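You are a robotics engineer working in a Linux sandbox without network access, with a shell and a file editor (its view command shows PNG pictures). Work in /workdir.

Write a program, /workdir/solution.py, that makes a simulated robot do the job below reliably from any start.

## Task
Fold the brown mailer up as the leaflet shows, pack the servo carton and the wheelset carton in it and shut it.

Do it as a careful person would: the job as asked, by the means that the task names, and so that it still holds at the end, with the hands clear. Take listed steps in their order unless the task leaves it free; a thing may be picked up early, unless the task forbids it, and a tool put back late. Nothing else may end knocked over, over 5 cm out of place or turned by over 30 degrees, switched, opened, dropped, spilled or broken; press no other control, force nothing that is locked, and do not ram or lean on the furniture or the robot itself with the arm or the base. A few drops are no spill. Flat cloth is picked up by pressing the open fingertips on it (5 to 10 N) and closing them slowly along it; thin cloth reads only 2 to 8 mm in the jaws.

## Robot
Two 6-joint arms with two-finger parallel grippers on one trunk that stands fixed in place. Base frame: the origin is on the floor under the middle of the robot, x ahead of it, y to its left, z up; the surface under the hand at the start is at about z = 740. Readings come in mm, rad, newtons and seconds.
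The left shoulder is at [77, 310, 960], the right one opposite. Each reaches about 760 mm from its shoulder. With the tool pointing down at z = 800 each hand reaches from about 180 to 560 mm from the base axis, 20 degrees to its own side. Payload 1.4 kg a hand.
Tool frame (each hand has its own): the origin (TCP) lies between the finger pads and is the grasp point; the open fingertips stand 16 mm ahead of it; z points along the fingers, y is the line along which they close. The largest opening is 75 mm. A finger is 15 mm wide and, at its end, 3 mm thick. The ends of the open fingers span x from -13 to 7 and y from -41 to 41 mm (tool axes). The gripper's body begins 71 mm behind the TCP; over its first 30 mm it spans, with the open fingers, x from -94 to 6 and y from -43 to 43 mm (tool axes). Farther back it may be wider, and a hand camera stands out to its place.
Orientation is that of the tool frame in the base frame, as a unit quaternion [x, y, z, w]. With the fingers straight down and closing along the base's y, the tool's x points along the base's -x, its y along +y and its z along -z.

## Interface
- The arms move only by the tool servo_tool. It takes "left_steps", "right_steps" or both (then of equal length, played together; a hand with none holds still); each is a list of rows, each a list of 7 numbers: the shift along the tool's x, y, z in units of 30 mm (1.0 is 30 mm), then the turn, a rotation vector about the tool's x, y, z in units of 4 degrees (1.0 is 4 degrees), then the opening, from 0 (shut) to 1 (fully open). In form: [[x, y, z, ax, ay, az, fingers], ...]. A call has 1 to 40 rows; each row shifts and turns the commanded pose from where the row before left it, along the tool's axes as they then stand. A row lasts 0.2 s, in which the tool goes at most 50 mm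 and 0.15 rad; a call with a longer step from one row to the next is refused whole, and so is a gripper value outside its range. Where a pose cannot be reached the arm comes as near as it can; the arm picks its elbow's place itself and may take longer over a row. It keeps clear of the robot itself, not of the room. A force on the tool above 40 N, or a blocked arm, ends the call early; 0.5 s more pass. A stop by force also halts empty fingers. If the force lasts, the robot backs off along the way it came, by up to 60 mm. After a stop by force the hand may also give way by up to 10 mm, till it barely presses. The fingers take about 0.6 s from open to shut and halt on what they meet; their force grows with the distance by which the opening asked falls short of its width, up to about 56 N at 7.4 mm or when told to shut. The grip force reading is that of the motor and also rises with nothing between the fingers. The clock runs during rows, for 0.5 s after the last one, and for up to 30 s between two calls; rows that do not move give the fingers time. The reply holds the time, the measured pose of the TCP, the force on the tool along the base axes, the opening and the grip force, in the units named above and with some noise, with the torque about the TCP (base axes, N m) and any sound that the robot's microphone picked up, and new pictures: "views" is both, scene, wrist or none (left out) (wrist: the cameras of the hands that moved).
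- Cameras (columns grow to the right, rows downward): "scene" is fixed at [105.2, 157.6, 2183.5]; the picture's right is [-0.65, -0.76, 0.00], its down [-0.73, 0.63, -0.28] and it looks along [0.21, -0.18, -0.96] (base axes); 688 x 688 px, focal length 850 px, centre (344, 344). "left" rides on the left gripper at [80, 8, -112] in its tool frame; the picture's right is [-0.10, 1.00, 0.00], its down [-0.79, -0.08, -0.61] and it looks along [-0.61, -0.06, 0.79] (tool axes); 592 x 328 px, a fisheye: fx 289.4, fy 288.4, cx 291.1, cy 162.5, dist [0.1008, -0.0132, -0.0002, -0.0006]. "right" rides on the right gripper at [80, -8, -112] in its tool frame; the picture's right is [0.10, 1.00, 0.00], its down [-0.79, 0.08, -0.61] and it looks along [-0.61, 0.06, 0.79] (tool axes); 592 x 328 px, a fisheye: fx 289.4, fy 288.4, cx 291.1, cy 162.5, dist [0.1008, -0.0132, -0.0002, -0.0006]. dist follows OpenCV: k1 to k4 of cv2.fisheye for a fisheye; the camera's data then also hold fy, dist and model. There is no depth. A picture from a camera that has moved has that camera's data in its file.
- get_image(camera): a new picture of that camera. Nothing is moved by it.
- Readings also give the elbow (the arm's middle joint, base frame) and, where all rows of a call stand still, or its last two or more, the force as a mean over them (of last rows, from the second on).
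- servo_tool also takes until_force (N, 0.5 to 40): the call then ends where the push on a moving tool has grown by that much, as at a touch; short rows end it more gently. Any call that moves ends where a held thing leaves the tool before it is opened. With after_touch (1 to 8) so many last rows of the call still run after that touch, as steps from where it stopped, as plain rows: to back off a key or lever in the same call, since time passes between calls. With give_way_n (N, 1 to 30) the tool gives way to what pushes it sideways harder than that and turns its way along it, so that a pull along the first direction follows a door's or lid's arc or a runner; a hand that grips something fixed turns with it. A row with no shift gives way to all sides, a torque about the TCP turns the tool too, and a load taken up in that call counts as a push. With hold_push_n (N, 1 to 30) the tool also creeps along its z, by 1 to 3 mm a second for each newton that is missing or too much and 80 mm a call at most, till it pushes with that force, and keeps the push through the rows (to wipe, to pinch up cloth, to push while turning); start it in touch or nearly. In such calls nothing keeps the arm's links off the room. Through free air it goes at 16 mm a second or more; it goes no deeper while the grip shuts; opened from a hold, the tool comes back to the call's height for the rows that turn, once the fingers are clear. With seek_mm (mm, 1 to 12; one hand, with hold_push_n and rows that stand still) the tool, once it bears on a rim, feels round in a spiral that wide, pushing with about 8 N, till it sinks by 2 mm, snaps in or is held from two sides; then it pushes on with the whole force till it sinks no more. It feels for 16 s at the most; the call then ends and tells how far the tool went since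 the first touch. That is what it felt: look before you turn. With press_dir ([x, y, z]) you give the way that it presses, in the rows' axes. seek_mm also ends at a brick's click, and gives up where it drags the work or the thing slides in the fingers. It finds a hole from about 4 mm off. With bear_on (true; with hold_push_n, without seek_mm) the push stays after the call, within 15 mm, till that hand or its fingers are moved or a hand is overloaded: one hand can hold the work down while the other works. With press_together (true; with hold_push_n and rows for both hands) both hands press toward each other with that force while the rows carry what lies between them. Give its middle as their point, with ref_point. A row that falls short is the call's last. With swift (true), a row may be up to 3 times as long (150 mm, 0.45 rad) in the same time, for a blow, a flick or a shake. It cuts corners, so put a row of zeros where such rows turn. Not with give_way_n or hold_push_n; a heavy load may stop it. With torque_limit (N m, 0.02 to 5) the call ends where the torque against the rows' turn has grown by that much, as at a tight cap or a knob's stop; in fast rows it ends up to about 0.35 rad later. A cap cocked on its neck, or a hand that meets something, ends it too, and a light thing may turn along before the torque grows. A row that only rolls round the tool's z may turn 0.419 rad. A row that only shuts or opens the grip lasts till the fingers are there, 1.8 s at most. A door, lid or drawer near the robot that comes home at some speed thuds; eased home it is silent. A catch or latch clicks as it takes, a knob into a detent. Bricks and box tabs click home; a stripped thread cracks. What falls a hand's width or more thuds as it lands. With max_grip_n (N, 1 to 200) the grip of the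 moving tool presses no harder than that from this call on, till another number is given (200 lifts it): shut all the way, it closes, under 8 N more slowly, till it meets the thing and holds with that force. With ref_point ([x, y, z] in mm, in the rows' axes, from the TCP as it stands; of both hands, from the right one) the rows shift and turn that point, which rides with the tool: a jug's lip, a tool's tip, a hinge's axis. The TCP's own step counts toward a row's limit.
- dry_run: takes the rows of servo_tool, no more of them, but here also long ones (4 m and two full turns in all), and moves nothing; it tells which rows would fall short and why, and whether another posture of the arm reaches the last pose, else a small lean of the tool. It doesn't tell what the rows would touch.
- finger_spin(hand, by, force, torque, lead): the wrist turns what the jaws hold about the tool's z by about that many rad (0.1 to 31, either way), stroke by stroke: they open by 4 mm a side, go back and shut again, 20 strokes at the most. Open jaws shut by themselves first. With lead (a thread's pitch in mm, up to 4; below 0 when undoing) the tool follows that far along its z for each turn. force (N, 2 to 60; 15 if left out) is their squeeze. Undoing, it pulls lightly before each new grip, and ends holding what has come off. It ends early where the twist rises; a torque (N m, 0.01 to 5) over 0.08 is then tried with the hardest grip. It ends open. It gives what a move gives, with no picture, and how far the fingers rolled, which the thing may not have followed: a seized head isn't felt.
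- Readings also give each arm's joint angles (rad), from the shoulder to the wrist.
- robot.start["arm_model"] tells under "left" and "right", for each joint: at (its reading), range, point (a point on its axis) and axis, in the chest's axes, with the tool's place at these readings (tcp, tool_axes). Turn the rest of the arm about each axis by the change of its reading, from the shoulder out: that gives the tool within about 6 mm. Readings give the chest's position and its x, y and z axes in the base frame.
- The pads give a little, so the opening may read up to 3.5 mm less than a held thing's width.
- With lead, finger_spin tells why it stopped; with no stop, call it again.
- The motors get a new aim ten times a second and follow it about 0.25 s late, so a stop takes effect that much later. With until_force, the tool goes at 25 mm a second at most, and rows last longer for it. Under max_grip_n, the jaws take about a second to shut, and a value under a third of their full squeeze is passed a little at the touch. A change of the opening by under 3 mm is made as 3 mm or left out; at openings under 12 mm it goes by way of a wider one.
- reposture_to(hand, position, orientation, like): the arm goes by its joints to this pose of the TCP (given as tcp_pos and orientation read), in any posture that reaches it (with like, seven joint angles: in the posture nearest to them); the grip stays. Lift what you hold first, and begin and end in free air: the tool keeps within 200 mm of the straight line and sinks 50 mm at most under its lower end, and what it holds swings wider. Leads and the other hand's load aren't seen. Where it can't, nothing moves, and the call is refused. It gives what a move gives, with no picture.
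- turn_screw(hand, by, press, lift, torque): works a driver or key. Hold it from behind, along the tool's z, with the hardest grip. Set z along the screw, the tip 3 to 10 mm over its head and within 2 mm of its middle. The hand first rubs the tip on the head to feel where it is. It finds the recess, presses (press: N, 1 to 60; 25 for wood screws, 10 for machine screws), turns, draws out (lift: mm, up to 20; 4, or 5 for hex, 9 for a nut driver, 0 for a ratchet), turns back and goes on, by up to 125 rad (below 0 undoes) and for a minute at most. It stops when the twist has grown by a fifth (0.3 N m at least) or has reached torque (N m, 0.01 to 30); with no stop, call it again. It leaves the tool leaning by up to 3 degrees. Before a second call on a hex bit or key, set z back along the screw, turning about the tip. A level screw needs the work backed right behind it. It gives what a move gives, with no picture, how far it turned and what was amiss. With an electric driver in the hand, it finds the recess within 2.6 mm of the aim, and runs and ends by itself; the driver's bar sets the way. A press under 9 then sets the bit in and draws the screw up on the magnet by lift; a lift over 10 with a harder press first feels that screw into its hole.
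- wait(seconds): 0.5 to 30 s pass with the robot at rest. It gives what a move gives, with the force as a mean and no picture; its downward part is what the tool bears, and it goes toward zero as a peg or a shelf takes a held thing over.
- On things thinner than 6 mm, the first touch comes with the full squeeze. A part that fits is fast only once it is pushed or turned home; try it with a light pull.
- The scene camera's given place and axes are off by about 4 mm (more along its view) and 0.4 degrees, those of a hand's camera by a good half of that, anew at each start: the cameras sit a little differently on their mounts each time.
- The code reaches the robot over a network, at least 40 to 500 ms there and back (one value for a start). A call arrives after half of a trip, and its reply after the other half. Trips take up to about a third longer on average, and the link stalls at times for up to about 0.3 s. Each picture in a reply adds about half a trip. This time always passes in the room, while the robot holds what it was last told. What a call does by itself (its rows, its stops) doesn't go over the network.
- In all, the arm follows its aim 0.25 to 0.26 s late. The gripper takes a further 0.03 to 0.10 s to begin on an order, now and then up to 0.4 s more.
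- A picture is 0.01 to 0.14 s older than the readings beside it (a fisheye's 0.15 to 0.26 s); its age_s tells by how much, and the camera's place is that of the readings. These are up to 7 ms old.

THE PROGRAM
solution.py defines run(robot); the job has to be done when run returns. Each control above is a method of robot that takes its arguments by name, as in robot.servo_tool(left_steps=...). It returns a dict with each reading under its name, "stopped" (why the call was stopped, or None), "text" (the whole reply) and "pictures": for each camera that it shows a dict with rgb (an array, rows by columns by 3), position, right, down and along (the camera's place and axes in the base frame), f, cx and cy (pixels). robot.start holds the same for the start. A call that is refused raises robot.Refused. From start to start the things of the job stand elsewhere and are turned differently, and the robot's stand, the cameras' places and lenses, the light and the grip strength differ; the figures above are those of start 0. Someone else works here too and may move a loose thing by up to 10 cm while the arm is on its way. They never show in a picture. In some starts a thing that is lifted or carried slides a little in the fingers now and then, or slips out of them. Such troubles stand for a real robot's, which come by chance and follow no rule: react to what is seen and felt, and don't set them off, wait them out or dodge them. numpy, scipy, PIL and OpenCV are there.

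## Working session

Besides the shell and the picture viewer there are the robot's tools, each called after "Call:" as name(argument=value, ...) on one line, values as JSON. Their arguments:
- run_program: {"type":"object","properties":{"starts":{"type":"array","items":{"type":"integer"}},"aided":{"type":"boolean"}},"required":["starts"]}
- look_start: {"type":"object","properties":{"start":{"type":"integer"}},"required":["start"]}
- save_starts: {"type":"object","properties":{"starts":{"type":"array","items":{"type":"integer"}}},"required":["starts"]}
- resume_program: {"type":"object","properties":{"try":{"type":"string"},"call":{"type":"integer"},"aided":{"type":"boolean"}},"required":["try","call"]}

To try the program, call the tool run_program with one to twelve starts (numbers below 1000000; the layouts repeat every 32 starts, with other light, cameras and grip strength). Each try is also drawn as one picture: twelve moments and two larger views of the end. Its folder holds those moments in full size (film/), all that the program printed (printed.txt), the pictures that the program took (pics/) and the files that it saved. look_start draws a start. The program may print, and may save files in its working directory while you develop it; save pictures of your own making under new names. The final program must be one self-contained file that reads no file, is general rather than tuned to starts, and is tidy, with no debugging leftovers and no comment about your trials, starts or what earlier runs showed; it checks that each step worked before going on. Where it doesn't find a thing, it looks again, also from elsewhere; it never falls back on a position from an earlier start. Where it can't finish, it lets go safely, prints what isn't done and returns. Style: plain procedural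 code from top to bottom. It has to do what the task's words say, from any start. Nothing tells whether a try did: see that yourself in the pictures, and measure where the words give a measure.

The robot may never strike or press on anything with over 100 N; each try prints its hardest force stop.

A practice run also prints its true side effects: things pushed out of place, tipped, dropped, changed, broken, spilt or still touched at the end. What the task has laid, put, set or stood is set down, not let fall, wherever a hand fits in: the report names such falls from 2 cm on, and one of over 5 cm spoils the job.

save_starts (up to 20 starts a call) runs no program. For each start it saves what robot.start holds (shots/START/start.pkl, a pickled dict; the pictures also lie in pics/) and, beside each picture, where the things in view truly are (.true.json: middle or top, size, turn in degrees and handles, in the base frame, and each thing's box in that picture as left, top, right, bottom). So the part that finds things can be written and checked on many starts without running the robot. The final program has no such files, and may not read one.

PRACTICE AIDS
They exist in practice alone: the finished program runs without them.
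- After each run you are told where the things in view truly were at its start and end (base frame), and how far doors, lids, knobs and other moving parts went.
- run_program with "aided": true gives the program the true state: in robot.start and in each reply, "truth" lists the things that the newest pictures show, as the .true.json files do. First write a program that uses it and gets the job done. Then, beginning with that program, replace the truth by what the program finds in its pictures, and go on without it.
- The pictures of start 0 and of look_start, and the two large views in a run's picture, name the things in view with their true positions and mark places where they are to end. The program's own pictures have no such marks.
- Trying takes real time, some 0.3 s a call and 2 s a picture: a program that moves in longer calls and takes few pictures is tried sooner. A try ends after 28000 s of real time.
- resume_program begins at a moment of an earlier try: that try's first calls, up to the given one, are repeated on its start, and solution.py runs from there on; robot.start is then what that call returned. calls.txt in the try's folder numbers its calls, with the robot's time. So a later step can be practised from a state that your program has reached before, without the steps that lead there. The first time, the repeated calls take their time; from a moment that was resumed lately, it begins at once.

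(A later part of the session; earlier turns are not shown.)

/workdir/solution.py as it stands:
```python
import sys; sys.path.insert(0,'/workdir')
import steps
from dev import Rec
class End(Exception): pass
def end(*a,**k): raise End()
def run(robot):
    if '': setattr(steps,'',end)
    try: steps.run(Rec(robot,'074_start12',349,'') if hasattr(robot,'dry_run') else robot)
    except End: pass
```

View /workdir/v/a.png

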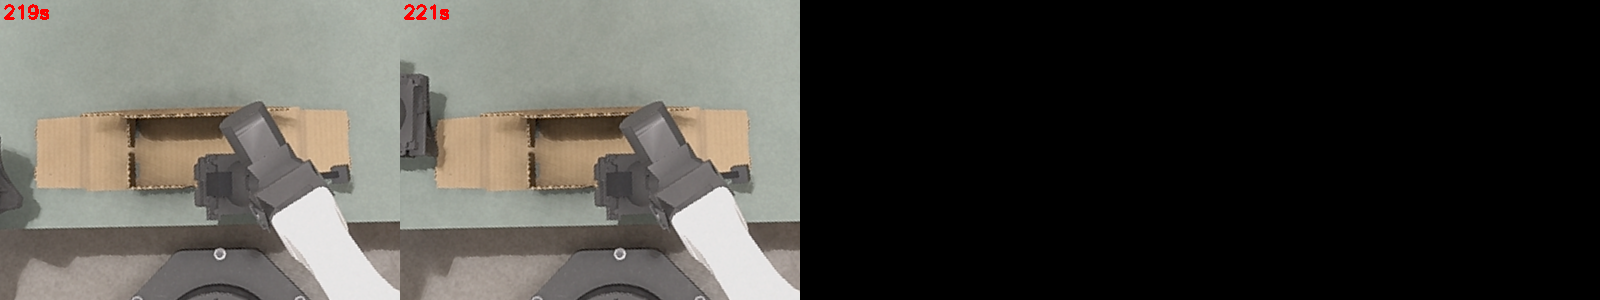

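```bash
cd /workdir && cat core.py; cat runs/077_start17/printed.txt | tail -30
```

```text
import re

import cv2
import numpy as np
from scipy.ndimage import map_coordinates
from scipy.spatial.transform import Rotation
from dev import say

# ---------------------------------------------------------------- geometry

TABLE = 740.0
SIDE = {'left': 1, 'right': -1}
OTHER = {'left': 'right', 'right': 'left'}
DOWN = np.diag([-1.0, 1.0, -1.0])
EYE = np.eye(3)


def vec(*values):
    return np.array(values, float)


def turn(v):
    """Rotation matrix of a rotation vector."""
    return cv2.Rodrigues(np.asarray(v, float))[0]


def unturn(R):
    """Rotation vector of a rotation matrix."""
    return Rotation.from_matrix(R).as_rotvec()


def rx(degrees):
    return turn([np.radians(degrees), 0, 0])


def ry(degrees):
    return turn([0, np.radians(degrees), 0])


def rz(degrees):
    return turn([0, 0, np.radians(degrees)])


def wrap(degrees, period=360):
    return (degrees + period / 2) % period - period / 2


# ---------------------------------------------------------------- arm model

JOINTS = [0, 1, 3, 4, 5, 6]
FRICTION = vec(5.5, 22, 14.5, 11, 11.5, 10) / 1000   # rad that a joint trails its aim
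STIFFNESS = vec(80, 80, 80, 10, 10, 10)             # N m / rad
BACKLASH = vec(3, 1, 0, 1, 1, 1.5) / 1000
LEAST_BEND = .56                                    # rad; a straighter elbow could snap through
TIP = vec(0, 0, 16)
# joint zeros (6), shift and tilt of the arm's foot (5), shift and turn of its camera (6)
SPREAD = np.r_[.008, .02, .02, .04, .04, .05, 2, 2, 2, .003, .003, 2, 2, 2, .003, .003, .003]

ARM = {}
STATE = {}


def set_up(robot):
    """Takes over the arms' models and their present posture."""
    STATE.clear()
    STATE.update(robot=robot, reply=robot.start, heard=[], latched=False, load=None, folds={}, meant={}, loose={}, scene_fix=np.zeros(6))
    for hand in SIDE:
        model = robot.start['arm_model'][hand]
        chest = vec(0, 0, round(robot.start['chest position'][2]))
        axes = np.array(model['axis'])[JOINTS]
        q = np.array(model['at'])[JOINTS]
        ARM[hand] = arm = dict(
            at=q, limits=np.array(model['range'])[JOINTS], points=np.array(model['point'])[JOINTS] + chest,
            axes=axes / np.linalg.norm(axes, axis=1)[:, None], tcp=model['tcp'] + chest,
            tool=Rotation.from_matrix(np.transpose(model['tool_axes'])).as_matrix(),
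            errors=np.zeros(len(SPREAD)), goal=q, aim=q, sense=np.zeros(6), trim=np.zeros(6), grip=1.0,
            push=np.zeros(3), bearing=TIP, lost=False)
        p, R = nominal_pose(hand, q)
        place, axes = camera_of(robot.start['pictures'][hand])
        arm['camera'] = R.T @ (place - p), R.T @ axes


def nominal_pose(hand, q, jacobian=False):
    """Pose of the TCP as the robot reckons it from its joints."""
    arm = ARM[hand]
    R, p, axes, points = EYE, np.zeros(3), [], []
    for axis, point, angle in zip(arm['axes'], arm['points'], q - arm['at']):
        axes.append(R @ axis)
        points.append(R @ point + p)
        R = R @ turn(axis * angle)
        p = points[-1] - R @ point
    tcp = R @ arm['tcp'] + p
    if jacobian:
        return tcp, R @ arm['tool'], np.array(axes), np.array(points)
    return tcp, R @ arm['tool']


def true_pose(hand, q, errors=None):
    """Place of the fingertips' middle and the tool's axes, with the arm's measured errors."""
    e = ARM[hand]['errors'] if errors is None else errors
    p, R = nominal_pose(hand, q + e[:6])
    foot, tilt = ARM[hand]['points'][0], turn([e[9], e[10], 0])
    return foot + e[6:9] + tilt @ (p + R @ TIP - foot), tilt @ R


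def true_camera(hand, q, errors=None):
    e = ARM[hand]['errors'] if errors is None else errors
    p, R = true_pose(hand, q, e)
    place, axes = ARM[hand]['camera']
    return p + R @ (place - TIP + e[11:14]), R @ turn(e[14:17]) @ axes


def solve_joints(hand, p, R, q=None, rounds=60):
    """Joints that bring the fingertips to a pose, and how far they miss it; the place counts most."""
    arm = ARM[hand]
    if q is None:
        foot = arm['points'][0]
        q = vec(arm['axes'][0, 2] * np.arctan2(p[1] - foot[1], p[0] - foot[0]), .6, 1.5, .6, np.pi / 2, 0)
    low, high = arm['limits'][:, 0] + .04, arm['limits'][:, 1] - .04
    low[2] = LEAST_BEND
    weight = vec(1, 1, 1, 60, 60, 60)
    for _ in range(rounds):
        now, axes_now = true_pose(hand, q)
        miss = np.r_[p - now, unturn(R @ axes_now.T)] * weight
        if np.linalg.norm(miss) < .03:
            break
        _, _, axes, points = nominal_pose(hand, q + arm['errors'][:6], True)
        J = np.vstack([np.cross(axes, now - points).T, axes.T]) * weight[:, None]
        step = np.linalg.solve(J.T @ J + 9 * np.eye(6), J.T @ miss)
        J = J * ~((q <= low) & (step < 0) | (q >= high) & (step > 0))
        step = np.linalg.solve(J.T @ J + 9 * np.eye(6), J.T @ miss)
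        if np.abs(step).max() < 1e-4:
            break
        q = np.clip(q + step * min(1, .4 / np.abs(step).max()), low, high)
    return q, np.linalg.norm(miss)


def joints(hand, reply=None):
    """The joints' readings, less the gears' play."""
    reply = reply or STATE['reply']
    return np.array(reply[hand + '_joint angles'])[JOINTS] - BACKLASH * ARM[hand]['sense']


def tip(hand):
    return true_pose(hand, joints(hand))[0]


def goal(hand):
    return true_pose(hand, ARM[hand]['goal'])


# ---------------------------------------------------------------- motion

def trace(hand, waypoints, speed=120):
    """Goals, one a row, along straight lines through (place, axes[, opening[, push]]) waypoints."""
    arm, path = ARM[hand], []
    q, grip0, push0 = arm['goal'], arm['grip'], arm['push']
    p0, R0 = goal(hand)
    for p1, R1, *more in waypoints:
        grip1 = more[0] if more else grip0
        push1 = np.array(more[1], float) if more[1:] else np.zeros(3)
        w = unturn(R1 @ R0.T)
        way = max(np.linalg.norm(p1 - p0), 5 * np.linalg.norm(push1 - push0), 15 * abs(grip1 - grip0))
        n = int(np.ceil(max(way * 5 / speed, np.linalg.norm(w) / min(.11, speed / 700), 1)))
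        for k in np.arange(1, n + 1) / n:
            q, miss = solve_joints(hand, p0 + (p1 - p0) * k, turn(w * k) @ R0, q)
            STATE['miss'] = max(STATE.get('miss', 0), miss)
            path.append((q, grip0 + (grip1 - grip0) * k, push0 + (push1 - push0) * k))
        p0, R0, grip0, push0 = p1, R1, grip1, push1
    return path


def swing(hand, p, R, grip=None):
    """Goals, one a row, straight through joint space to a pose."""
    q0, (q1, miss) = ARM[hand]['goal'], solve_joints(hand, p, R)
    STATE['miss'] = max(STATE.get('miss', 0), miss)
    n = int(np.abs((q1 - q0) / vec(.07, .07, .08, .11, .11, .13)).max()) + 1
    return [(q0 + (q1 - q0) * k / n, ARM[hand]['grip'] if grip is None else grip, np.zeros(3)) for k in range(1, n + 1)]


def stay(hand):
    return [(ARM[hand]['goal'], ARM[hand]['grip'], ARM[hand]['push'])]


def rows_for(hand, path):
    """Turns goals into rows, leading each joint by what its friction and the push make it trail."""
    arm, rows = ARM[hand], []
    for q, grip, push in path:
        arm['sense'] = np.clip(arm['sense'] + (q - arm['goal']) / .002, -1, 1)
        arm['trim'] = arm['trim'] * np.exp(-np.abs(q - arm['goal']) / .1)
        p, R, axes, points = nominal_pose(hand, q, True)
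        bend = np.cross(axes, p + R @ arm['bearing'] - points) @ push / 1000 / STIFFNESS
        aim = q + arm['sense'] * (FRICTION * .9 + BACKLASH) + arm['trim'] + bend
        aim = np.clip(aim, arm['limits'][:, 0] + .005, arm['limits'][:, 1] - .005)
        for n in range(1, 30):
            poses = [nominal_pose(hand, arm['aim'] + (aim - arm['aim']) * k / n) for k in range(n + 1)]
            steps = [np.r_[a[1].T @ (b[0] - a[0]) / 30, np.degrees(unturn(a[1].T @ b[1])) / 4, np.clip(grip, 0, 1)]
                     for a, b in zip(poses, poses[1:])]
            if all(np.linalg.norm(s[:3]) < 1.62 and np.linalg.norm(s[3:6]) < 2.1 for s in steps):
                break
        rows.append([s.tolist() for s in steps])
        arm.update(goal=q, aim=aim, grip=grip, push=push)
    return rows


def play(paths, rest=1, **options):
    """Runs the hands' paths together."""
    count = max(len(path) for path in paths.values())
    groups = {hand: rows_for(hand, path + (count - len(path)) * path[-1:]) for hand, path in paths.items()}
    rows, goals = {hand: [] for hand in paths}, []
    for k in range(count):
        longest = max(len(group[k]) for group in groups.values())
        goals += [k] * longest
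        for hand, group in groups.items():
            rows[hand] += group[k] + [[0.0] * 6 + group[k][0][6:]] * (longest - len(group[k]))
    for hand in rows:
        rows[hand] += [[0.0] * 6 + rows[hand][-1][6:]] * rest
    for k in range(0, len(rows[hand]), 40):
        steps = {hand + '_steps': r[k:k + 40] for hand, r in rows.items()}
        reply = STATE['reply'] = STATE['robot'].servo_tool(**steps, **options)
        STATE['heard'] += re.findall('heard: (.*)', reply['text'])
        for hand in re.findall('(left|right) hand out of reach', reply['text']):
            ARM[hand]['lost'] = True
        if reply['stopped']:
            take_over(paths)
            row = re.search(r'row (\d+).*left the tool', reply['stopped'])
            if row:
                done = goals[min(k + int(row[1]), len(goals) - 1)]
                return play({hand: path[done:] or path[-1:] for hand, path in paths.items()}, rest, **options)
            break
    return reply


def take_over(moving):
    """After a stop both arms aim about where they stand; a hand that was pinning something takes its push up again."""
    for hand, arm in ARM.items():
        arm.update(aim=np.array(STATE['reply'][hand + '_joint angles'])[JOINTS], lost=True)
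        if hand in moving:
            arm.update(goal=arm['aim'], trim=np.zeros(6), push=np.zeros(3))
    for hand, arm in ARM.items():
        if arm['push'].any():
            play({hand: stay(hand)})


def move(hand, *waypoints, speed=120, **options):
    return play({hand: trace(hand, waypoints, speed)}, **options)


def regain(hand):
    """Sends an arm whose aim is in doubt there by its joints, in free air; the rows' steps then count from that pose."""
    arm = ARM[hand]
    if arm['lost'] or np.linalg.norm(tip(hand) - goal(hand)[0]) > 30:
        say('regain', hand, arm['lost'], tip(hand) - goal(hand)[0])
        p, R = nominal_pose(hand, arm['aim'])
        try:
            STATE['reply'] = STATE['robot'].reposture_to(hand=hand, position=p.tolist(), like=np.insert(arm['aim'], 2, 0).tolist(),
                                                         orientation=Rotation.from_matrix(R).as_quat().tolist())
            arm['lost'] = False
        except STATE['robot'].Refused:
            settle(hand)
        say('regained', tip(hand) - goal(hand)[0])


def settle(*hands, within=1.0, tries=3):
    """Corrects what the joints still miss of their goals, in free air."""
    for _ in range(tries):
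        off = [hand for hand in hands if np.linalg.norm(tip(hand) - goal(hand)[0]) > within]
        if not off:
            return
        for hand in off:
            arm = ARM[hand]
            miss = arm['goal'] - joints(hand)
            moving = np.abs(miss) > vec(1.1, 1.1, 1.5, 2.5, 2.5, 6) / 1000
            onward = np.sign(miss) * arm['sense'] > .5
            arm['trim'] = np.clip(arm['trim'] + miss * moving * np.where(onward, 1, .7), -.03, .03)
            arm['sense'] = np.where(moving, np.sign(miss), arm['sense'])
        play({hand: stay(hand) for hand in off})


# ---------------------------------------------------------------- cameras

def camera_of(picture):
    axes = np.transpose([picture['right'], picture['down'], picture['along']])
    return np.array(picture['position'], float), Rotation.from_matrix(axes).as_matrix()


def project(picture, camera, points):
    X = (points - camera[0]) @ camera[1]
    if 'dist' not in picture:
        return vec(picture['cx'], picture['cy']) + picture['f'] * X[..., :2] / X[..., 2:]
    r = np.hypot(X[..., :1], X[..., 1:2]) + 1e-9
    t = np.minimum(np.arctan2(r, X[..., 2:]), 1.6)
    bent = t * np.polyval(np.r_[picture['dist'][::-1], 1], t * t)
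    return vec(picture['cx'], picture['cy']) + vec(picture['f'], picture['fy']) * X[..., :2] * bent / r


def colours(picture):
    """Redness, blueness and brightness, as logarithms."""
    f = picture['rgb'].astype('f4') + 3
    layers = np.log(f[..., 0] / f[..., 1]), np.log(f[..., 2] / f[..., 1]), np.log(f.mean(-1))
    return [cv2.GaussianBlur(layer, (0, 0), .7) for layer in layers]


def arc(x, y, radius, start, end, count):
    return [(x + radius * np.cos(a), y + radius * np.sin(a)) for a in np.radians(np.linspace(start, end, count))]


def mirrored(half):
    """Outline (along, across) from its right half, given as (across, along)."""
    return np.array([(u, -v) for v, u in half] + [(u, v) for v, u in half[::-1]], float)


# The mailer's frame: x from the middle of its base to the lid, y to the left.
OUTLINE = mirrored(arc(0, -119.2, 11, 90, 0, 5) + [
    (85, -119.2), (85, -117.5), (110, -116), (135.4, -101), (135.4, -60), (132, -56), (153.5, -55.6),
    (153.5, -51.6), (160, -51.6), (223.8, -48.7), (223.8, -38), (226, -36), (226, -21), (223.8, -19),
    (223.8, 19), (226, 21), (226, 36), (223.8, 38), (223.8, 48.7), (160, 51.6), (153.5, 51.6), (153.5, 55.6),
    (132, 56), (135.4, 60), (135.4, 101), (110, 116), (85, 117.5), (78, 121), (91, 124), (105.7, 133),
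    (121, 148.5), (133.6, 166.5), (133.6, 198.3), (77.5, 218.3), (77.5, 224), (72.8, 224)] + arc(52.8, 263.4, 20, 0, 90, 5))


def both_sides(name, parent, hinge, outline):
    """A panel of the left side, from (along, across) corners, and its mirror image."""
    return {f'{hand} {name}': (parent.format(hand), vec(0, s * hinge, 1.5), vec(0, s, 0), np.array(outline[::s]) * [1, s])
            for hand, s in SIDE.items()}


def across(parent, hinge, outline):
    """A panel whose crease runs from left to right, from the (across, along) corners of its right half."""
    return parent, vec(hinge, 0, 1.5), vec(np.sign(hinge), 0, 0), mirrored(outline)


# Each panel: what it hangs on, a point of that crease, the way it points when flat, and its outline.
PANELS = {
    'base': (None, None, None, mirrored([(88, -54), (88, 54)])),
    'front wall': across('base', -54, arc(0, -119.2, 11, 90, 0, 4) + [(85, -119.2), (85, -54)]),
    'back wall': across('base', 54, [(85, 54), (85, 119)]),
    'lid': across('back wall', 119, [(77, 119), (77, 223.5)]),
    'tuck flap': across('lid', 223.5, [(72.8, 223.5)] + arc(52.8, 263.4, 20, 0, 90, 4)),
    **both_sides('front ear', 'front wall', 85, [(-117.5, 85), (-57, 85), (-60, 135.4), (-101, 135.4), (-116, 110)]),
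    **both_sides('back ear', 'back wall', 85, [(57, 85), (117.5, 85), (116, 110), (101, 135.4), (60, 135.4)]),
    **both_sides('outer wall', 'base', 88, [(-55.5, 88), (55.5, 88), (55.5, 153.3), (-55.5, 153.3)]),
    **both_sides('wall top', '{} outer wall', 153.3, [(-51.6, 153.3), (51.6, 153.3), (51.6, 160), (-51.6, 160)]),
    **both_sides('inner wall', '{} wall top', 160, [(-51.6, 160), (51.6, 160), (48.7, 224.4), (-48.7, 224.4)]),
    **both_sides('lid wing', 'lid', 77, [(121, 77), (218.3, 77), (198.3, 133.6), (166.5, 133.6), (148.5, 121), (133, 105.7),
                                         (124, 91)])}


def fold_up(folds):
    """For each panel, the turn and shift that take it from the flat blank to these crease angles."""
    placed = {'base': (EYE, np.zeros(3))}
    for name, (parent, hinge, outward, _) in list(PANELS.items())[1:]:
        R0, t0 = placed[parent]
        R = turn(vec(outward[1], -outward[0], 0) * np.radians(folds.get(name, 0)))
        placed[name] = R0 @ R, R0 @ (hinge - R @ hinge) + t0
    return placed


def edge_samples(polygon, step=4.0, gap=2.5):
    """Points along a polygon's sides and the outward normals there."""
    points, normals = [], []
    for a, b in zip(polygon, np.roll(polygon, -1, 0)):
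        length = np.linalg.norm(b - a)
        if length >= 7:
            t = (b - a) / length
            for s in np.linspace(gap, length - gap, max(int(length / step), 1)):
                points.append([*(a + t * s), 2.5])
                normals.append([t[1], -t[0], 0])
    return np.array(points), np.array(normals)


RIM, RIM_NORMAL = edge_samples(OUTLINE)


def find_edges(layers, uv, normal, reach):
    """Along each normal, the offset in pixels at which card gives way to table, and whether it does."""
    s = np.arange(-reach - 4, reach + 4.01, .5)
    at = uv[:, None] + normal[:, None] * s[None, :, None]
    red, blue, light = (map_coordinates(layer, [at[..., 1], at[..., 0]], order=1, cval=np.nan) for layer in layers)
    brown = red - blue
    drop = cv2.filter2D(np.nan_to_num(brown), -1, np.r_[np.ones(6), 0, -np.ones(6)][None])
    best = drop[:, 8:-8].argmax(1) + 8
    window = np.arange(len(uv))[:, None], best[:, None] + np.arange(-7, 8)
    brown_near, light_near = brown[window], light[window]
    inner, outer = brown_near[:, :3].mean(1), brown_near[:, -3:].mean(1)
    share = np.clip((brown_near[:, 2:-2] - outer[:, None]) / (inner - outer + 1e-6)[:, None], -.2, 1.2)
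    found = (np.isfinite(brown).all(1) & (inner - outer > .18)
             & (np.abs(light_near[:, :3].mean(1) - light_near[:, -3:].mean(1)) < .6))
    return np.where(found, s[best] + (share.sum(1) - 5.5) / 2, 0), found


def shifted(camera, change):
    """A camera pose after a shift and a turn about the frame's origin."""
    R = turn(change[3:])
    return R @ camera[0] + change[:3], R @ camera[1]


def fit_camera(picture, camera, reaches):
    """The camera's pose in the flat blank's frame, its information matrix and the count of fitting points."""
    layers = colours(picture)
    stiff = np.diag([1e-3] * 3 + [50] * 3)
    for reach in reaches:
        uv = project(picture, camera, RIM)
        along = project(picture, camera, RIM + np.cross([0, 0, 1], RIM_NORMAL)) - uv
        normal = along[:, ::-1] * [1, -1] / (np.linalg.norm(along, axis=1)[:, None] + 1e-9)
        normal *= np.sign(((project(picture, camera, RIM + RIM_NORMAL) - uv) * normal).sum(1))[:, None]
        offset, found = find_edges(layers, uv, normal, reach)
        J = np.stack([((project(picture, shifted(camera, d), RIM) - uv) * normal).sum(1) / d.sum()
                      for d in np.diag([.1] * 3 + [1e-3] * 3)], 1)
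        change = np.zeros(6)
        for scale in reach / vec(1, 2, 3, 4, 5, 5):
            weight = found / (1 + ((offset - J @ change) / scale) ** 2) ** 2
            information = J.T @ (J * weight[:, None])
            change = np.linalg.solve(information + stiff, J.T @ (weight * offset))
        camera = shifted(camera, change)
    return camera, information, int((found & (np.abs(offset - J @ change) < 1.5)).sum())


def frame(pose):
    """Origin and axes of a thing that lies on the table at (x, y, degrees)."""
    return vec(pose[0], pose[1], TABLE), rz(pose[2])


def seen_from(pose, camera):
    origin, axes = frame(pose)
    return axes.T @ (camera[0] - origin), axes.T @ camera[1]


def scene_camera(picture, fix=None):
    fix = STATE['scene_fix'] if fix is None else fix
    place, axes = camera_of(picture)
    return place + fix[:3], turn(fix[3:]) @ axes


def fit_views(shots, pose, reaches):
    """The cameras' poses over the flat blank, for those (camera, picture, joints) in which its outline fits."""
    views = []
    for name, picture, q in shots:
        camera = scene_camera(picture) if q is None else true_camera(name, q)
        camera, information, count = fit_camera(picture, seen_from(pose, camera), (12, 8, 4, 3, 3) if q is None else reaches)
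        say('view', name, count)
        if count > 100:
            spread = np.linalg.inv(information + 1e-6 * np.eye(6)) + np.diag([.5] * 3 + [.002] * 3) ** 2
            views.append(dict(name=name, q=q, picture=picture, camera=camera, root=np.linalg.cholesky(np.linalg.inv(spread)).T))
    return views


def calibrate(views, pose):
    """Fits the arms' errors, the scene camera's and the blank's pose to all views; gives the pose."""
    n = len(SPREAD)
    spread = np.r_[SPREAD, SPREAD, 4, 4, 8, .007, .007, .007, 100, 100, 30]
    centre = np.r_[np.zeros(2 * n + 6), pose]
    x = np.r_[ARM['left']['errors'], ARM['right']['errors'], STATE['scene_fix'], pose]
    own = {'left': np.arange(n), 'right': n + np.arange(n), 'scene': 2 * n + np.arange(6)}

    def misfit(view, values):
        errors, pose = values[:-3], values[-3:]
        camera = scene_camera(view['picture'], errors) if view['q'] is None else true_camera(view['name'], view['q'], errors)
        place, axes = seen_from(pose, camera)
        R = axes @ view['camera'][1].T
        return view['root'] @ np.r_[place - R @ view['camera'][0], unturn(R)]

    for step in range(6):
        H, g = np.eye(len(x)), (centre - x) / spread
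        for view in views:
            used = np.r_[own[view['name']], 2 * n + 6 + np.arange(3)]
            r = misfit(view, x[used])
            J = np.stack([(misfit(view, x[used] + d) - r) * 1e3 for d in np.diag(spread[used] / 1e3)], 1)
            view['misfit'] = np.linalg.norm(r)
            weight = 1 / (1 + (view['misfit'] / 5) ** 2) if step > 1 else 1
            H[np.ix_(used, used)] += weight * J.T @ J
            g[used] -= weight * J.T @ r
        x = x + spread * np.linalg.solve(H, g)
    ARM['left']['errors'], ARM['right']['errors'], STATE['scene_fix'] = x[:n], x[n:2 * n], x[2 * n:2 * n + 6]
    return x[-3:]


SLABS = {name: np.array([(*corner, z) for corner in panel[3] for z in (0, 3)]) for name, panel in PANELS.items()}
Done: the mailer is folded, packed and shut.
```

```bash
cd /workdir && cat build.py && python3 build.py && python3 -c "import solution" && wc -l solution.py && grep -n "say(\|note(\|dev\|truth\|miss'" solution.py; cp solution.py final078.py; cp core.py core078.py; cp steps.py steps078.py; cp sight.py sight078.py
```

```text
"""Builds the self-contained solution from core.py, sight.py and steps.py."""
import re, sys
core, sight, steps = (open(f'/workdir/{n}.py').read() for n in ('core', 'sight', 'steps'))
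def drop(text, a, b=''):
    assert a in text, a
    return text.replace(a, b)
core = drop(core, 'from dev import say\n')
core = drop(core, 'from scipy.spatial', 'from scipy.optimize import least_squares\nfrom scipy.spatial')
core = drop(core, "q, miss = solve_joints(hand, p0 +", "q, _ = solve_joints(hand, p0 +")
core = drop(core, "q0, (q1, miss) = ARM[hand]['goal'], solve_joints(hand, p, R)\n", "q0, q1 = ARM[hand]['goal'], solve_joints(hand, p, R)[0]\n")
core = drop(core, "            view['misfit'] = np.linalg.norm(r)\n")
core = drop(core, "(view['misfit'] / 5)", "(np.linalg.norm(r) / 5)")
sight = drop(sight, 'from core import *\nfrom scipy.optimize import least_squares\n\n')
sight = drop(sight, "; STATE['mean']=fit.fun.mean()")
steps = drop(steps, 'from sight import *\n\n')
steps = re.sub(r"def note\(.*?\n\n\n", "", steps, count=1, flags=re.S)
head = re.match(r"(.*?)\n\n\n(class Stop.*?)\n\n\n(?=# ----)", steps, flags=re.S)
steps = steps[head.end():]
card, work = head[1].split("\n")
core = drop(core, "TABLE = 740.0\n", "TABLE = 740.0\n" + card + "\n")
steps = drop(steps, "def at(hand", work + "\n\n\ndef at(hand")
core = drop(core, "def vec(*values):", head[2] + "\n\n\ndef vec(*values):")
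doc = '''"""Folds the brown mailer, packs the servo carton and the wheelset carton in it and shuts it.

Lengths are in mm; angles are in degrees, but those of the joints in rad."""
'''
text = doc + core.rstrip() + '\n\n\n' + sight.rstrip() + '\n\n\n' + steps
lines = [l for l in text.split('\n') if not re.match(r"\s*(note\(|say\(|STATE\['(miss|dbg|carton_fit)'\])", l)]
text = '\n'.join(lines)
assert not re.search(r'\b(say|note|dev)\(', text)
compile(text, 'solution', 'exec')
open(sys.argv[1] if sys.argv[1:] else '/workdir/solution.py', 'w').write(text)
1620 solution.py
```

Call:
run_program(starts=[4002,4011,4025,4027,4028,4030])

```text
start 4002: the program ran to its end; ended at 998 s after 526 calls; force stops 0; side effects: none; picture: runs/078_start4002/film.png
truly, at the start (base frame, mm): brown mailer middle [355.0, 48.0, 741.0], turned -126.0 degrees; servo carton middle [379.0, 344.0, 750.0], turned -70.0 degrees; brown mailer inside top [359.0, 45.0, 743.0], turned -126.0 degrees; wheelset carton middle [442.0, -266.0, 749.0], turned 87.0 degrees; brown mailer left front ear middle [350.0, 186.0, 741.0], turned to -0.0 degrees (shut 90.0, open 0.0); brown mailer left outer wall middle [426.0, 146.0, 741.0], turned to -0.0 degrees (shut 90.0, open 0.0); brown mailer left wall top middle [447.0, 175.0, 741.0], turned to 0.0 degrees (shut 90.0, open 0.0); brown mailer front wall middle [286.0, 98.0, 741.0], turned to 0.0 degrees (shut 90.0, open 0.0); brown mailer left inner wall middle [468.0, 203.0, 741.0], turned to 0.0 degrees (shut 90.0, open 0.0); brown mailer left back ear middle [488.0, 86.0, 741.0], turned to 0.0 degrees (shut 90.0, open 0.0); brown mailer back wall middle [426.0, -3.0, 741.0], turned to -0.0 degrees (shut 90.0, open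 0.0); brown mailer right front ear middle [223.0, 9.0, 741.0], turned to -0.0 degrees (shut 90.0, open 0.0); brown mailer right outer wall middle [284.0, -50.0, 741.0], turned to -0.0 degrees (shut 90.0, open 0.0); brown mailer left lid wing middle [553.0, 29.0, 741.0], turned to 0.0 degrees (shut 90.0, open 0.0); brown mailer right back ear middle [360.0, -90.0, 741.0], turned to 0.0 degrees (shut 90.0, open 0.0); brown mailer lid middle [494.0, -53.0, 741.0], turned to -0.0 degrees (shut 90.0, open 0.0)
truly, at the end (base frame, mm): brown mailer middle [414.0, 5.0, 741.0], turned -89.0 degrees; servo carton middle [411.0, 32.0, 753.0], turned 2.0 degrees
truly, parts that move: brown mailer left front ear turns from 90 (shut) to 0 (open) degrees: -0 at the start, -8.4 to 150.9 on the way, 89.5 at the end; brown mailer left outer wall turns from 90 (shut) to 0 (open) degrees: -0 at the start, -0 to 90.4 on the way, 89.6 at the end; brown mailer left wall top turns from 90 (shut) to 0 (open) degrees: 0 at the start, 0 to 94.9 on the way, 93.9 at the end; brown mailer front wall turns from 90 (shut) to 0 (open) degrees: 0 at the start, -0.1 to 139 on the way, 89.3 at the end; brown mailer left inner wall turns from 90 (shut) to 0 (open) degrees: 0 at the start, 0 to 111.1 on the way, 85.4 at the end; brown mailer left back ear turns from 90 (shut) to 0 (open) degrees: 0 at the start, -5.6 to 170.4 on the way, 89.5 at the end; brown mailer back wall turns from 90 (shut) to 0 (open) degrees: -0 at the start, -0 to 138.5 on the way, 91 at the end; brown mailer right front ear turns from 90 (shut) to 0 (open) degrees: -0 at the start, -8.4 to 153 on the way, 89.5 at the end
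Done: the mailer is folded, packed and shut.

start 4011: the program ran to its end; ended at 1055 s after 566 calls; force stops 0; side effects: none; picture: runs/078_start4011/film.png
truly, at the start (base frame, mm): brown mailer middle [433.0, -39.0, 741.0], turned -14.0 degrees; servo carton middle [476.0, 360.0, 750.0], turned 80.0 degrees; brown mailer inside top [434.0, -35.0, 743.0], turned -14.0 degrees; wheelset carton middle [469.0, -250.0, 749.0], turned -152.0 degrees; brown mailer left lid wing middle [379.0, 152.0, 741.0], turned to 0.0 degrees (shut 90.0, open 0.0); brown mailer left back ear middle [349.0, 70.0, 741.0], turned to 0.0 degrees (shut 90.0, open 0.0); brown mailer left inner wall middle [247.0, 9.0, 741.0], turned to -0.0 degrees (shut 90.0, open 0.0); brown mailer left wall top middle [282.0, 0.0, 741.0], turned to -0.0 degrees (shut 90.0, open 0.0); brown mailer left outer wall middle [316.0, -9.0, 741.0], turned to -0.0 degrees (shut 90.0, open 0.0); brown mailer lid middle [476.0, 127.0, 741.0], turned to -0.0 degrees (shut 90.0, open 0.0); brown mailer back wall middle [455.0, 45.0, 741.0], turned to -0.0 degrees (shut 90.0, open 0.0); brown mailer tuck flap middle [497.0, 205.0, 741.0], turned to -0.0 degrees (shut 90.0, open 0.0); brown mailer left front ear middle [307.0, -94.0, 741.0], turned to -0.0 degrees (shut 90.0, open 0.0); brown mailer right lid wing middle [574.0, 102.0, 741.0], turned to 0.0 degrees (shut 90.0, open 0.0); brown mailer right back ear middle [560.0, 16.0, 741.0], turned to 0.0 degrees (shut 90.0, open 0.0); brown mailer front wall middle [412.0, -123.0, 741.0], turned to 0.0 degrees (shut 90.0, open 0.0)
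truly, at the end (base frame, mm): brown mailer middle [413.0, -3.0, 741.0], turned -93.0 degrees; servo carton middle [416.0, 23.0, 753.0], turned -2.0 degrees
truly, parts that move: brown mailer left lid wing turns from 90 (shut) to 0 (open) degrees: 0 at the start, 0 to 163.6 on the way, 95.1 at the end; brown mailer left back ear turns from 90 (shut) to 0 (open) degrees: 0 at the start, -0.8 to 156.1 on the way, 89.5 at the end; brown mailer left inner wall turns from 90 (shut) to 0 (open) degrees: -0 at the start, -0 to 118.2 on the way, 92.1 at the end; brown mailer left wall top turns from 90 (shut) to 0 (open) degrees: -0 at the start, -0 to 88.6 on the way, 87.3 at the end; brown mailer left outer wall turns from 90 (shut) to 0 (open) degrees: -0 at the start, -0 to 90.4 on the way, 89.6 at the end; brown mailer lid turns from 90 (shut) to 0 (open) degrees: -0 at the start, -10.3 to 91.5 on the way, 91.5 at the end; brown mailer back wall turns from 90 (shut) to 0 (open) degrees: -0 at the start, -0 to 138.7 on the way, 91 at the end; brown mailer tuck flap turns from 90 (shut) to 0 (open) degrees: -0 at the start, -0.3 to 116.6 on the way, 88.1 at the end
Done: the mailer is folded, packed and shut.

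start 4025: the program ran to its end; ended at 804 s after 404 calls; force stops 0; side effects: swap wheels on the floor; picture: runs/078_start4025/film.png
truly, at the start (base frame, mm): brown mailer middle [462.0, -204.0, 741.0], turned -121.0 degrees; servo carton middle [500.0, 124.0, 750.0], turned -105.0 degrees; brown mailer inside top [465.0, -206.0, 743.0], turned -121.0 degrees; wheelset carton middle [443.0, -469.0, 749.0], turned 156.0 degrees; brown mailer right wall top middle [381.0, -338.0, 741.0], turned to 0.0 degrees (shut 90.0, open 0.0); brown mailer right inner wall middle [363.0, -368.0, 741.0], turned to 0.0 degrees (shut 90.0, open 0.0); brown mailer right outer wall middle [399.0, -307.0, 741.0], turned to -0.0 degrees (shut 90.0, open 0.0); brown mailer right front ear middle [333.0, -253.0, 741.0], turned to -0.0 degrees (shut 90.0, open 0.0); brown mailer right back ear middle [478.0, -341.0, 741.0], turned to 0.0 degrees (shut 90.0, open 0.0); brown mailer front wall middle [388.0, -159.0, 741.0], turned to 0.0 degrees (shut 90.0, open 0.0); brown mailer right lid wing middle [556.0, -379.0, 741.0], turned to 0.0 degrees (shut 90.0, open 0.0); brown mailer back wall middle [536.0, -248.0, 741.0], turned to -0.0 degrees (shut 90.0, open 0.0); brown mailer lid middle [609.0, -292.0, 741.0], turned to -0.0 degrees (shut 90.0, open 0.0); brown mailer left front ear middle [445.0, -67.0, 741.0], turned to -0.0 degrees (shut 90.0, open 0.0); brown mailer left outer wall middle [524.0, -100.0, 741.0], turned to -0.0 degrees (shut 90.0, open 0.0); brown mailer left back ear middle [591.0, -155.0, 741.0], turned to 0.0 degrees (shut 90.0, open 0.0)
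truly, at the end (base frame, mm): brown mailer middle [424.0, -3.0, 741.0], turned -91.0 degrees; servo carton middle [421.0, 26.0, 753.0], turned 0.0 degrees; brown mailer inside top [428.0, -3.0, 743.0], turned -91.0 degrees; wheelset carton middle [35.0, -382.0, 9.0], turned 167.0 degrees
truly, parts that move: brown mailer right wall top turns from 90 (shut) to 0 (open) degrees: 0 at the start, -1.5 to 89.2 on the way, 88 at the end; brown mailer right inner wall turns from 90 (shut) to 0 (open) degrees: 0 at the start, -1.5 to 116.6 on the way, 91.4 at the end; brown mailer right outer wall turns from 90 (shut) to 0 (open) degrees: -0 at the start, -0 to 90.4 on the way, 89.6 at the end; brown mailer right front ear turns from 90 (shut) to 0 (open) degrees: -0 at the start, -3.3 to 151.7 on the way, 89.5 at the end; brown mailer right back ear turns from 90 (shut) to 0 (open) degrees: 0 at the start, -0.9 to 152.7 on the way, 89.5 at the end; brown mailer front wall turns from 90 (shut) to 0 (open) degrees: 0 at the start, 0 to 136.3 on the way, 90.7 at the end; brown mailer right lid wing turns from 90 (shut) to 0 (open) degrees: 0 at the start, 0 to 5.6 on the way, 1.4 at the end; brown mailer back wall turns from 90 (shut) to 0 (open) degrees: -0 at the start, -0 to 138.4 on the way, 89.5 at the end
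Stopped, because the wheelset carton is nowhere to be seen. Not done: the wheelset carton is not packed; the lid is not shut.

start 4027: the program ran to its end; ended at 1040 s after 579 calls; force stops 0; side effects: none; picture: runs/078_start4027/film.png
truly, at the start (base frame, mm): brown mailer middle [379.0, 42.0, 741.0], turned -127.0 degrees; servo carton middle [406.0, 344.0, 750.0], turned -10.0 degrees; brown mailer inside top [382.0, 39.0, 743.0], turned -127.0 degrees; wheelset carton middle [407.0, -269.0, 749.0], turned 31.0 degrees; brown mailer right inner wall middle [263.0, -112.0, 741.0], turned to 0.0 degrees (shut 90.0, open 0.0); brown mailer right wall top middle [284.0, -83.0, 741.0], turned to 0.0 degrees (shut 90.0, open 0.0); brown mailer right back ear middle [381.0, -97.0, 741.0], turned to 0.0 degrees (shut 90.0, open 0.0); brown mailer right outer wall middle [306.0, -55.0, 741.0], turned to -0.0 degrees (shut 90.0, open 0.0); brown mailer front wall middle [311.0, 94.0, 741.0], turned to 0.0 degrees (shut 90.0, open 0.0); brown mailer left front ear middle [377.0, 180.0, 741.0], turned to -0.0 degrees (shut 90.0, open 0.0); brown mailer right lid wing middle [455.0, -143.0, 741.0], turned to 0.0 degrees (shut 90.0, open 0.0); brown mailer right front ear middle [246.0, 6.0, 741.0], turned to -0.0 degrees (shut 90.0, open 0.0); brown mailer left outer wall middle [452.0, 138.0, 741.0], turned to -0.0 degrees (shut 90.0, open 0.0); brown mailer back wall middle [448.0, -11.0, 741.0], turned to -0.0 degrees (shut 90.0, open 0.0); brown mailer left wall top middle [474.0, 167.0, 741.0], turned to 0.0 degrees (shut 90.0, open 0.0); brown mailer lid middle [516.0, -62.0, 741.0], turned to -0.0 degrees (shut 90.0, open 0.0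)
truly, at the end (base frame, mm): brown mailer middle [430.0, 8.0, 741.0], turned -88.0 degrees; servo carton middle [429.0, 32.0, 753.0], turned 2.0 degrees
truly, parts that move: brown mailer right inner wall turns from 90 (shut) to 0 (open) degrees: 0 at the start, 0 to 114.8 on the way, 92 at the end; brown mailer right wall top turns from 90 (shut) to 0 (open) degrees: 0 at the start, 0 to 88.8 on the way, 87.4 at the end; brown mailer right back ear turns from 90 (shut) to 0 (open) degrees: 0 at the start, -0.9 to 157 on the way, 89.5 at the end; brown mailer right outer wall turns from 90 (shut) to 0 (open) degrees: -0 at the start, -0 to 90.4 on the way, 89.6 at the end; brown mailer front wall turns from 90 (shut) to 0 (open) degrees: 0 at the start, 0 to 137.6 on the way, 89.3 at the end; brown mailer left front ear turns from 90 (shut) to 0 (open) degrees: -0 at the start, -5.6 to 152.2 on the way, 89.5 at the end; brown mailer right lid wing turns from 90 (shut) to 0 (open) degrees: 0 at the start, 0 to 167.8 on the way, 98.4 at the end; brown mailer right front ear turns from 90 (shut) to 0 (open) degrees: -0 at the start, -5.6 to 150.9 on the way, 89.5 at the end
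Done: the mailer is folded, packed and shut.

start 4028: the program ran to its end; ended at 1093 s after 549 calls; force stops 1, the hardest at 40 N; side effects: none; picture: runs/078_start4028/film.png
truly, at the start (base frame, mm): brown mailer middle [416.0, 42.0, 741.0], turned -117.0 degrees; servo carton middle [476.0, 350.0, 750.0], turned -53.0 degrees; brown mailer inside top [419.0, 41.0, 743.0], turned -117.0 degrees; wheelset carton middle [466.0, -245.0, 749.0], turned 56.0 degrees; brown mailer right inner wall middle [330.0, -129.0, 741.0], turned to 0.0 degrees (shut 90.0, open 0.0); brown mailer right wall top middle [345.0, -98.0, 741.0], turned to 0.0 degrees (shut 90.0, open 0.0); brown mailer left front ear middle [388.0, 178.0, 741.0], turned to -0.0 degrees (shut 90.0, open 0.0); brown mailer right outer wall middle [362.0, -66.0, 741.0], turned to -0.0 degrees (shut 90.0, open 0.0); brown mailer right back ear middle [443.0, -93.0, 741.0], turned to 0.0 degrees (shut 90.0, open 0.0); brown mailer right lid wing middle [524.0, -125.0, 741.0], turned to 0.0 degrees (shut 90.0, open 0.0); brown mailer left inner wall middle [502.0, 214.0, 741.0], turned to 0.0 degrees (shut 90.0, open 0.0)
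truly, at the end (base frame, mm): brown mailer middle [431.0, 17.0, 741.0], turned -87.0 degrees; servo carton middle [433.0, 43.0, 753.0], turned 4.0 degrees; brown mailer inside top [435.0, 18.0, 743.0], turned -87.0 degrees
truly, parts that move: brown mailer right inner wall turns from 90 (shut) to 0 (open) degrees: 0 at the start, 0 to 112.5 on the way, 90.3 at the end; brown mailer right wall top turns from 90 (shut) to 0 (open) degrees: 0 at the start, 0 to 90.5 on the way, 89 at the end; brown mailer left front ear turns from 90 (shut) to 0 (open) degrees: -0 at the start, -8 to 154.1 on the way, 89.5 at the end; brown mailer right outer wall turns from 90 (shut) to 0 (open) degrees: -0 at the start, -0 to 90.4 on the way, 89.6 at the end; brown mailer right back ear turns from 90 (shut) to 0 (open) degrees: 0 at the start, -0.9 to 164.5 on the way, 89.5 at the end; brown mailer right lid wing turns from 90 (shut) to 0 (open) degrees: 0 at the start, 0 to 171 on the way, 100.3 at the end; brown mailer left inner wall turns from 90 (shut) to 0 (open) degrees: 0 at the start, 0 to 104.4 on the way, 89.6 at the end; brown mailer front wall turns from 90 (shut) to 0 (open) degrees: 0 at the start, 0 to 138.9 on the way, 89.3 at the end
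Done: the mailer is folded, packed and shut.

start 4030: the program ran to its end; ended at 1084 s after 595 calls; force stops 0; side effects: none; picture: runs/078_start4030/film.png
truly, at the start (base frame, mm): brown mailer middle [427.0, -74.0, 741.0], turned -114.0 degrees; servo carton middle [473.0, 327.0, 750.0], turned 29.0 degrees; brown mailer inside top [431.0, -76.0, 743.0], turned -114.0 degrees; wheelset carton middle [499.0, -349.0, 749.0], turned -143.0 degrees; brown mailer right outer wall middle [377.0, -185.0, 741.0], turned to -0.0 degrees (shut 90.0, open 0.0); brown mailer right wall top middle [362.0, -217.0, 741.0], turned to 0.0 degrees (shut 90.0, open 0.0); brown mailer right front ear middle [305.0, -138.0, 741.0], turned to -0.0 degrees (shut 90.0, open 0.0); brown mailer right inner wall middle [348.0, -249.0, 741.0], turned to 0.0 degrees (shut 90.0, open 0.0); brown mailer right back ear middle [460.0, -209.0, 741.0], turned to 0.0 degrees (shut 90.0, open 0.0); brown mailer front wall middle [349.0, -39.0, 741.0], turned to 0.0 degrees (shut 90.0, open 0.0); brown mailer back wall middle [506.0, -110.0, 741.0], turned to -0.0 degrees (shut 90.0, open 0.0); brown mailer right lid wing middle [542.0, -237.0, 741.0], turned to 0.0 degrees (shut 90.0, open 0.0); brown mailer lid middle [583.0, -145.0, 741.0], turned to -0.0 degrees (shut 90.0, open 0.0); brown mailer left front ear middle [395.0, 60.0, 741.0], turned to -0.0 degrees (shut 90.0, open 0.0); brown mailer left outer wall middle [477.0, 36.0, 741.0], turned to -0.0 degrees (shut 90.0, open 0.0); brown mailer left back ear middle [550.0, -11.0, 741.0], turned to 0.0 degrees (shut 90.0, open 0.0)
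truly, at the end (base frame, mm): brown mailer middle [423.0, -2.0, 741.0], turned -92.0 degrees; servo carton middle [418.0, 24.0, 753.0], turned -2.0 degrees
truly, parts that move: brown mailer right outer wall turns from 90 (shut) to 0 (open) degrees: -0 at the start, -0 to 90.4 on the way, 89.6 at the end; brown mailer right wall top turns from 90 (shut) to 0 (open) degrees: 0 at the start, 0 to 89.5 on the way, 88.2 at the end; brown mailer right front ear turns from 90 (shut) to 0 (open) degrees: -0 at the start, -4 to 152.3 on the way, 89.5 at the end; brown mailer right inner wall turns from 90 (shut) to 0 (open) degrees: 0 at the start, 0 to 110.9 on the way, 91.1 at the end; brown mailer right back ear turns from 90 (shut) to 0 (open) degrees: 0 at the start, -0.9 to 153.3 on the way, 89.5 at the end; brown mailer front wall turns from 90 (shut) to 0 (open) degrees: 0 at the start, 0 to 136.7 on the way, 89.3 at the end; brown mailer back wall turns from 90 (shut) to 0 (open) degrees: -0 at the start, -0 to 138.1 on the way, 91 at the end; brown mailer right lid wing turns from 90 (shut) to 0 (open) degrees: 0 at the start, 0 to 162.3 on the way, 95.3 at the end
Done: the mailer is folded, packed and shut.
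```

```bash
cd /workdir && ls runs/078_start4025 runs/078_start4025/pics | head -150; cat runs/078_start4025/printed.txt
```

```text
runs/078_start4025:
calls.txt
film
film.png
pics
printed.txt
solution.py

runs/078_start4025/pics:
000_left.json
000_left.png
000_right.json
000_right.png
000_scene.json
000_scene.png
002_scene.json
002_scene.png
003_left.json
003_left.png
005_left.json
005_left.png
006_left.json
006_left.png
008_left.json
008_left.png
009_left.json
009_left.png
013_right.json
013_right.png
015_right.json
015_right.png
016_right.json
016_right.png
018_right.json
018_right.png
019_right.json
019_right.png
023_scene.json
023_scene.png
024_scene.json
024_scene.png
027_left.json
027_left.png
041_scene.json
041_scene.png
043_right.json
043_right.png
057_scene.json
057_scene.png
060_scene.json
060_scene.png
069_scene.json
069_scene.png
076_scene.json
076_scene.png
085_scene.json
085_scene.png
092_scene.json
092_scene.png
116_scene.json
116_scene.png
125_scene.json
125_scene.png
139_scene.json
139_scene.png
141_scene.json
141_scene.png
147_scene.json
147_scene.png
153_scene.json
153_scene.png
156_scene.json
156_scene.png
162_scene.json
162_scene.png
168_scene.json
168_scene.png
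204_scene.json
204_scene.png
209_scene.json
209_scene.png
213_scene.json
213_scene.png
219_scene.json
219_scene.png
221_scene.json
221_scene.png
257_scene.json
257_scene.png
259_scene.json
259_scene.png
267_scene.json
267_scene.png
274_scene.json
274_scene.png
307_scene.json
307_scene.png
311_scene.json
311_scene.png
317_scene.json
317_scene.png
323_scene.json
323_scene.png
353_scene.json
353_scene.png
358_scene.json
358_scene.png
365_scene.json
365_scene.png
398_scene.json
398_scene.png
400_left.json
400_left.png
405_scene.json
405_scene.png
408_scene.json
408_scene.png
411_scene.json
411_scene.png
416_scene.json
416_scene.png
417_scene.json
417_scene.png
419_right.json
419_right.png
421_scene.json
421_scene.png
422_left.json
422_left.png
423_right.json
423_right.png
425_scene.json
425_scene.png
426_left.json
426_left.png
427_right.json
427_right.png
429_scene.json
429_scene.png
430_left.json
430_left.png
431_right.json
431_right.png
433_scene.json
433_scene.png
434_left.json
434_left.png
435_right.json
435_right.png
437_scene.json
Stopped, because the wheelset carton is nowhere to be seen. Not done: the wheelset carton is not packed; the lid is not shut.
```

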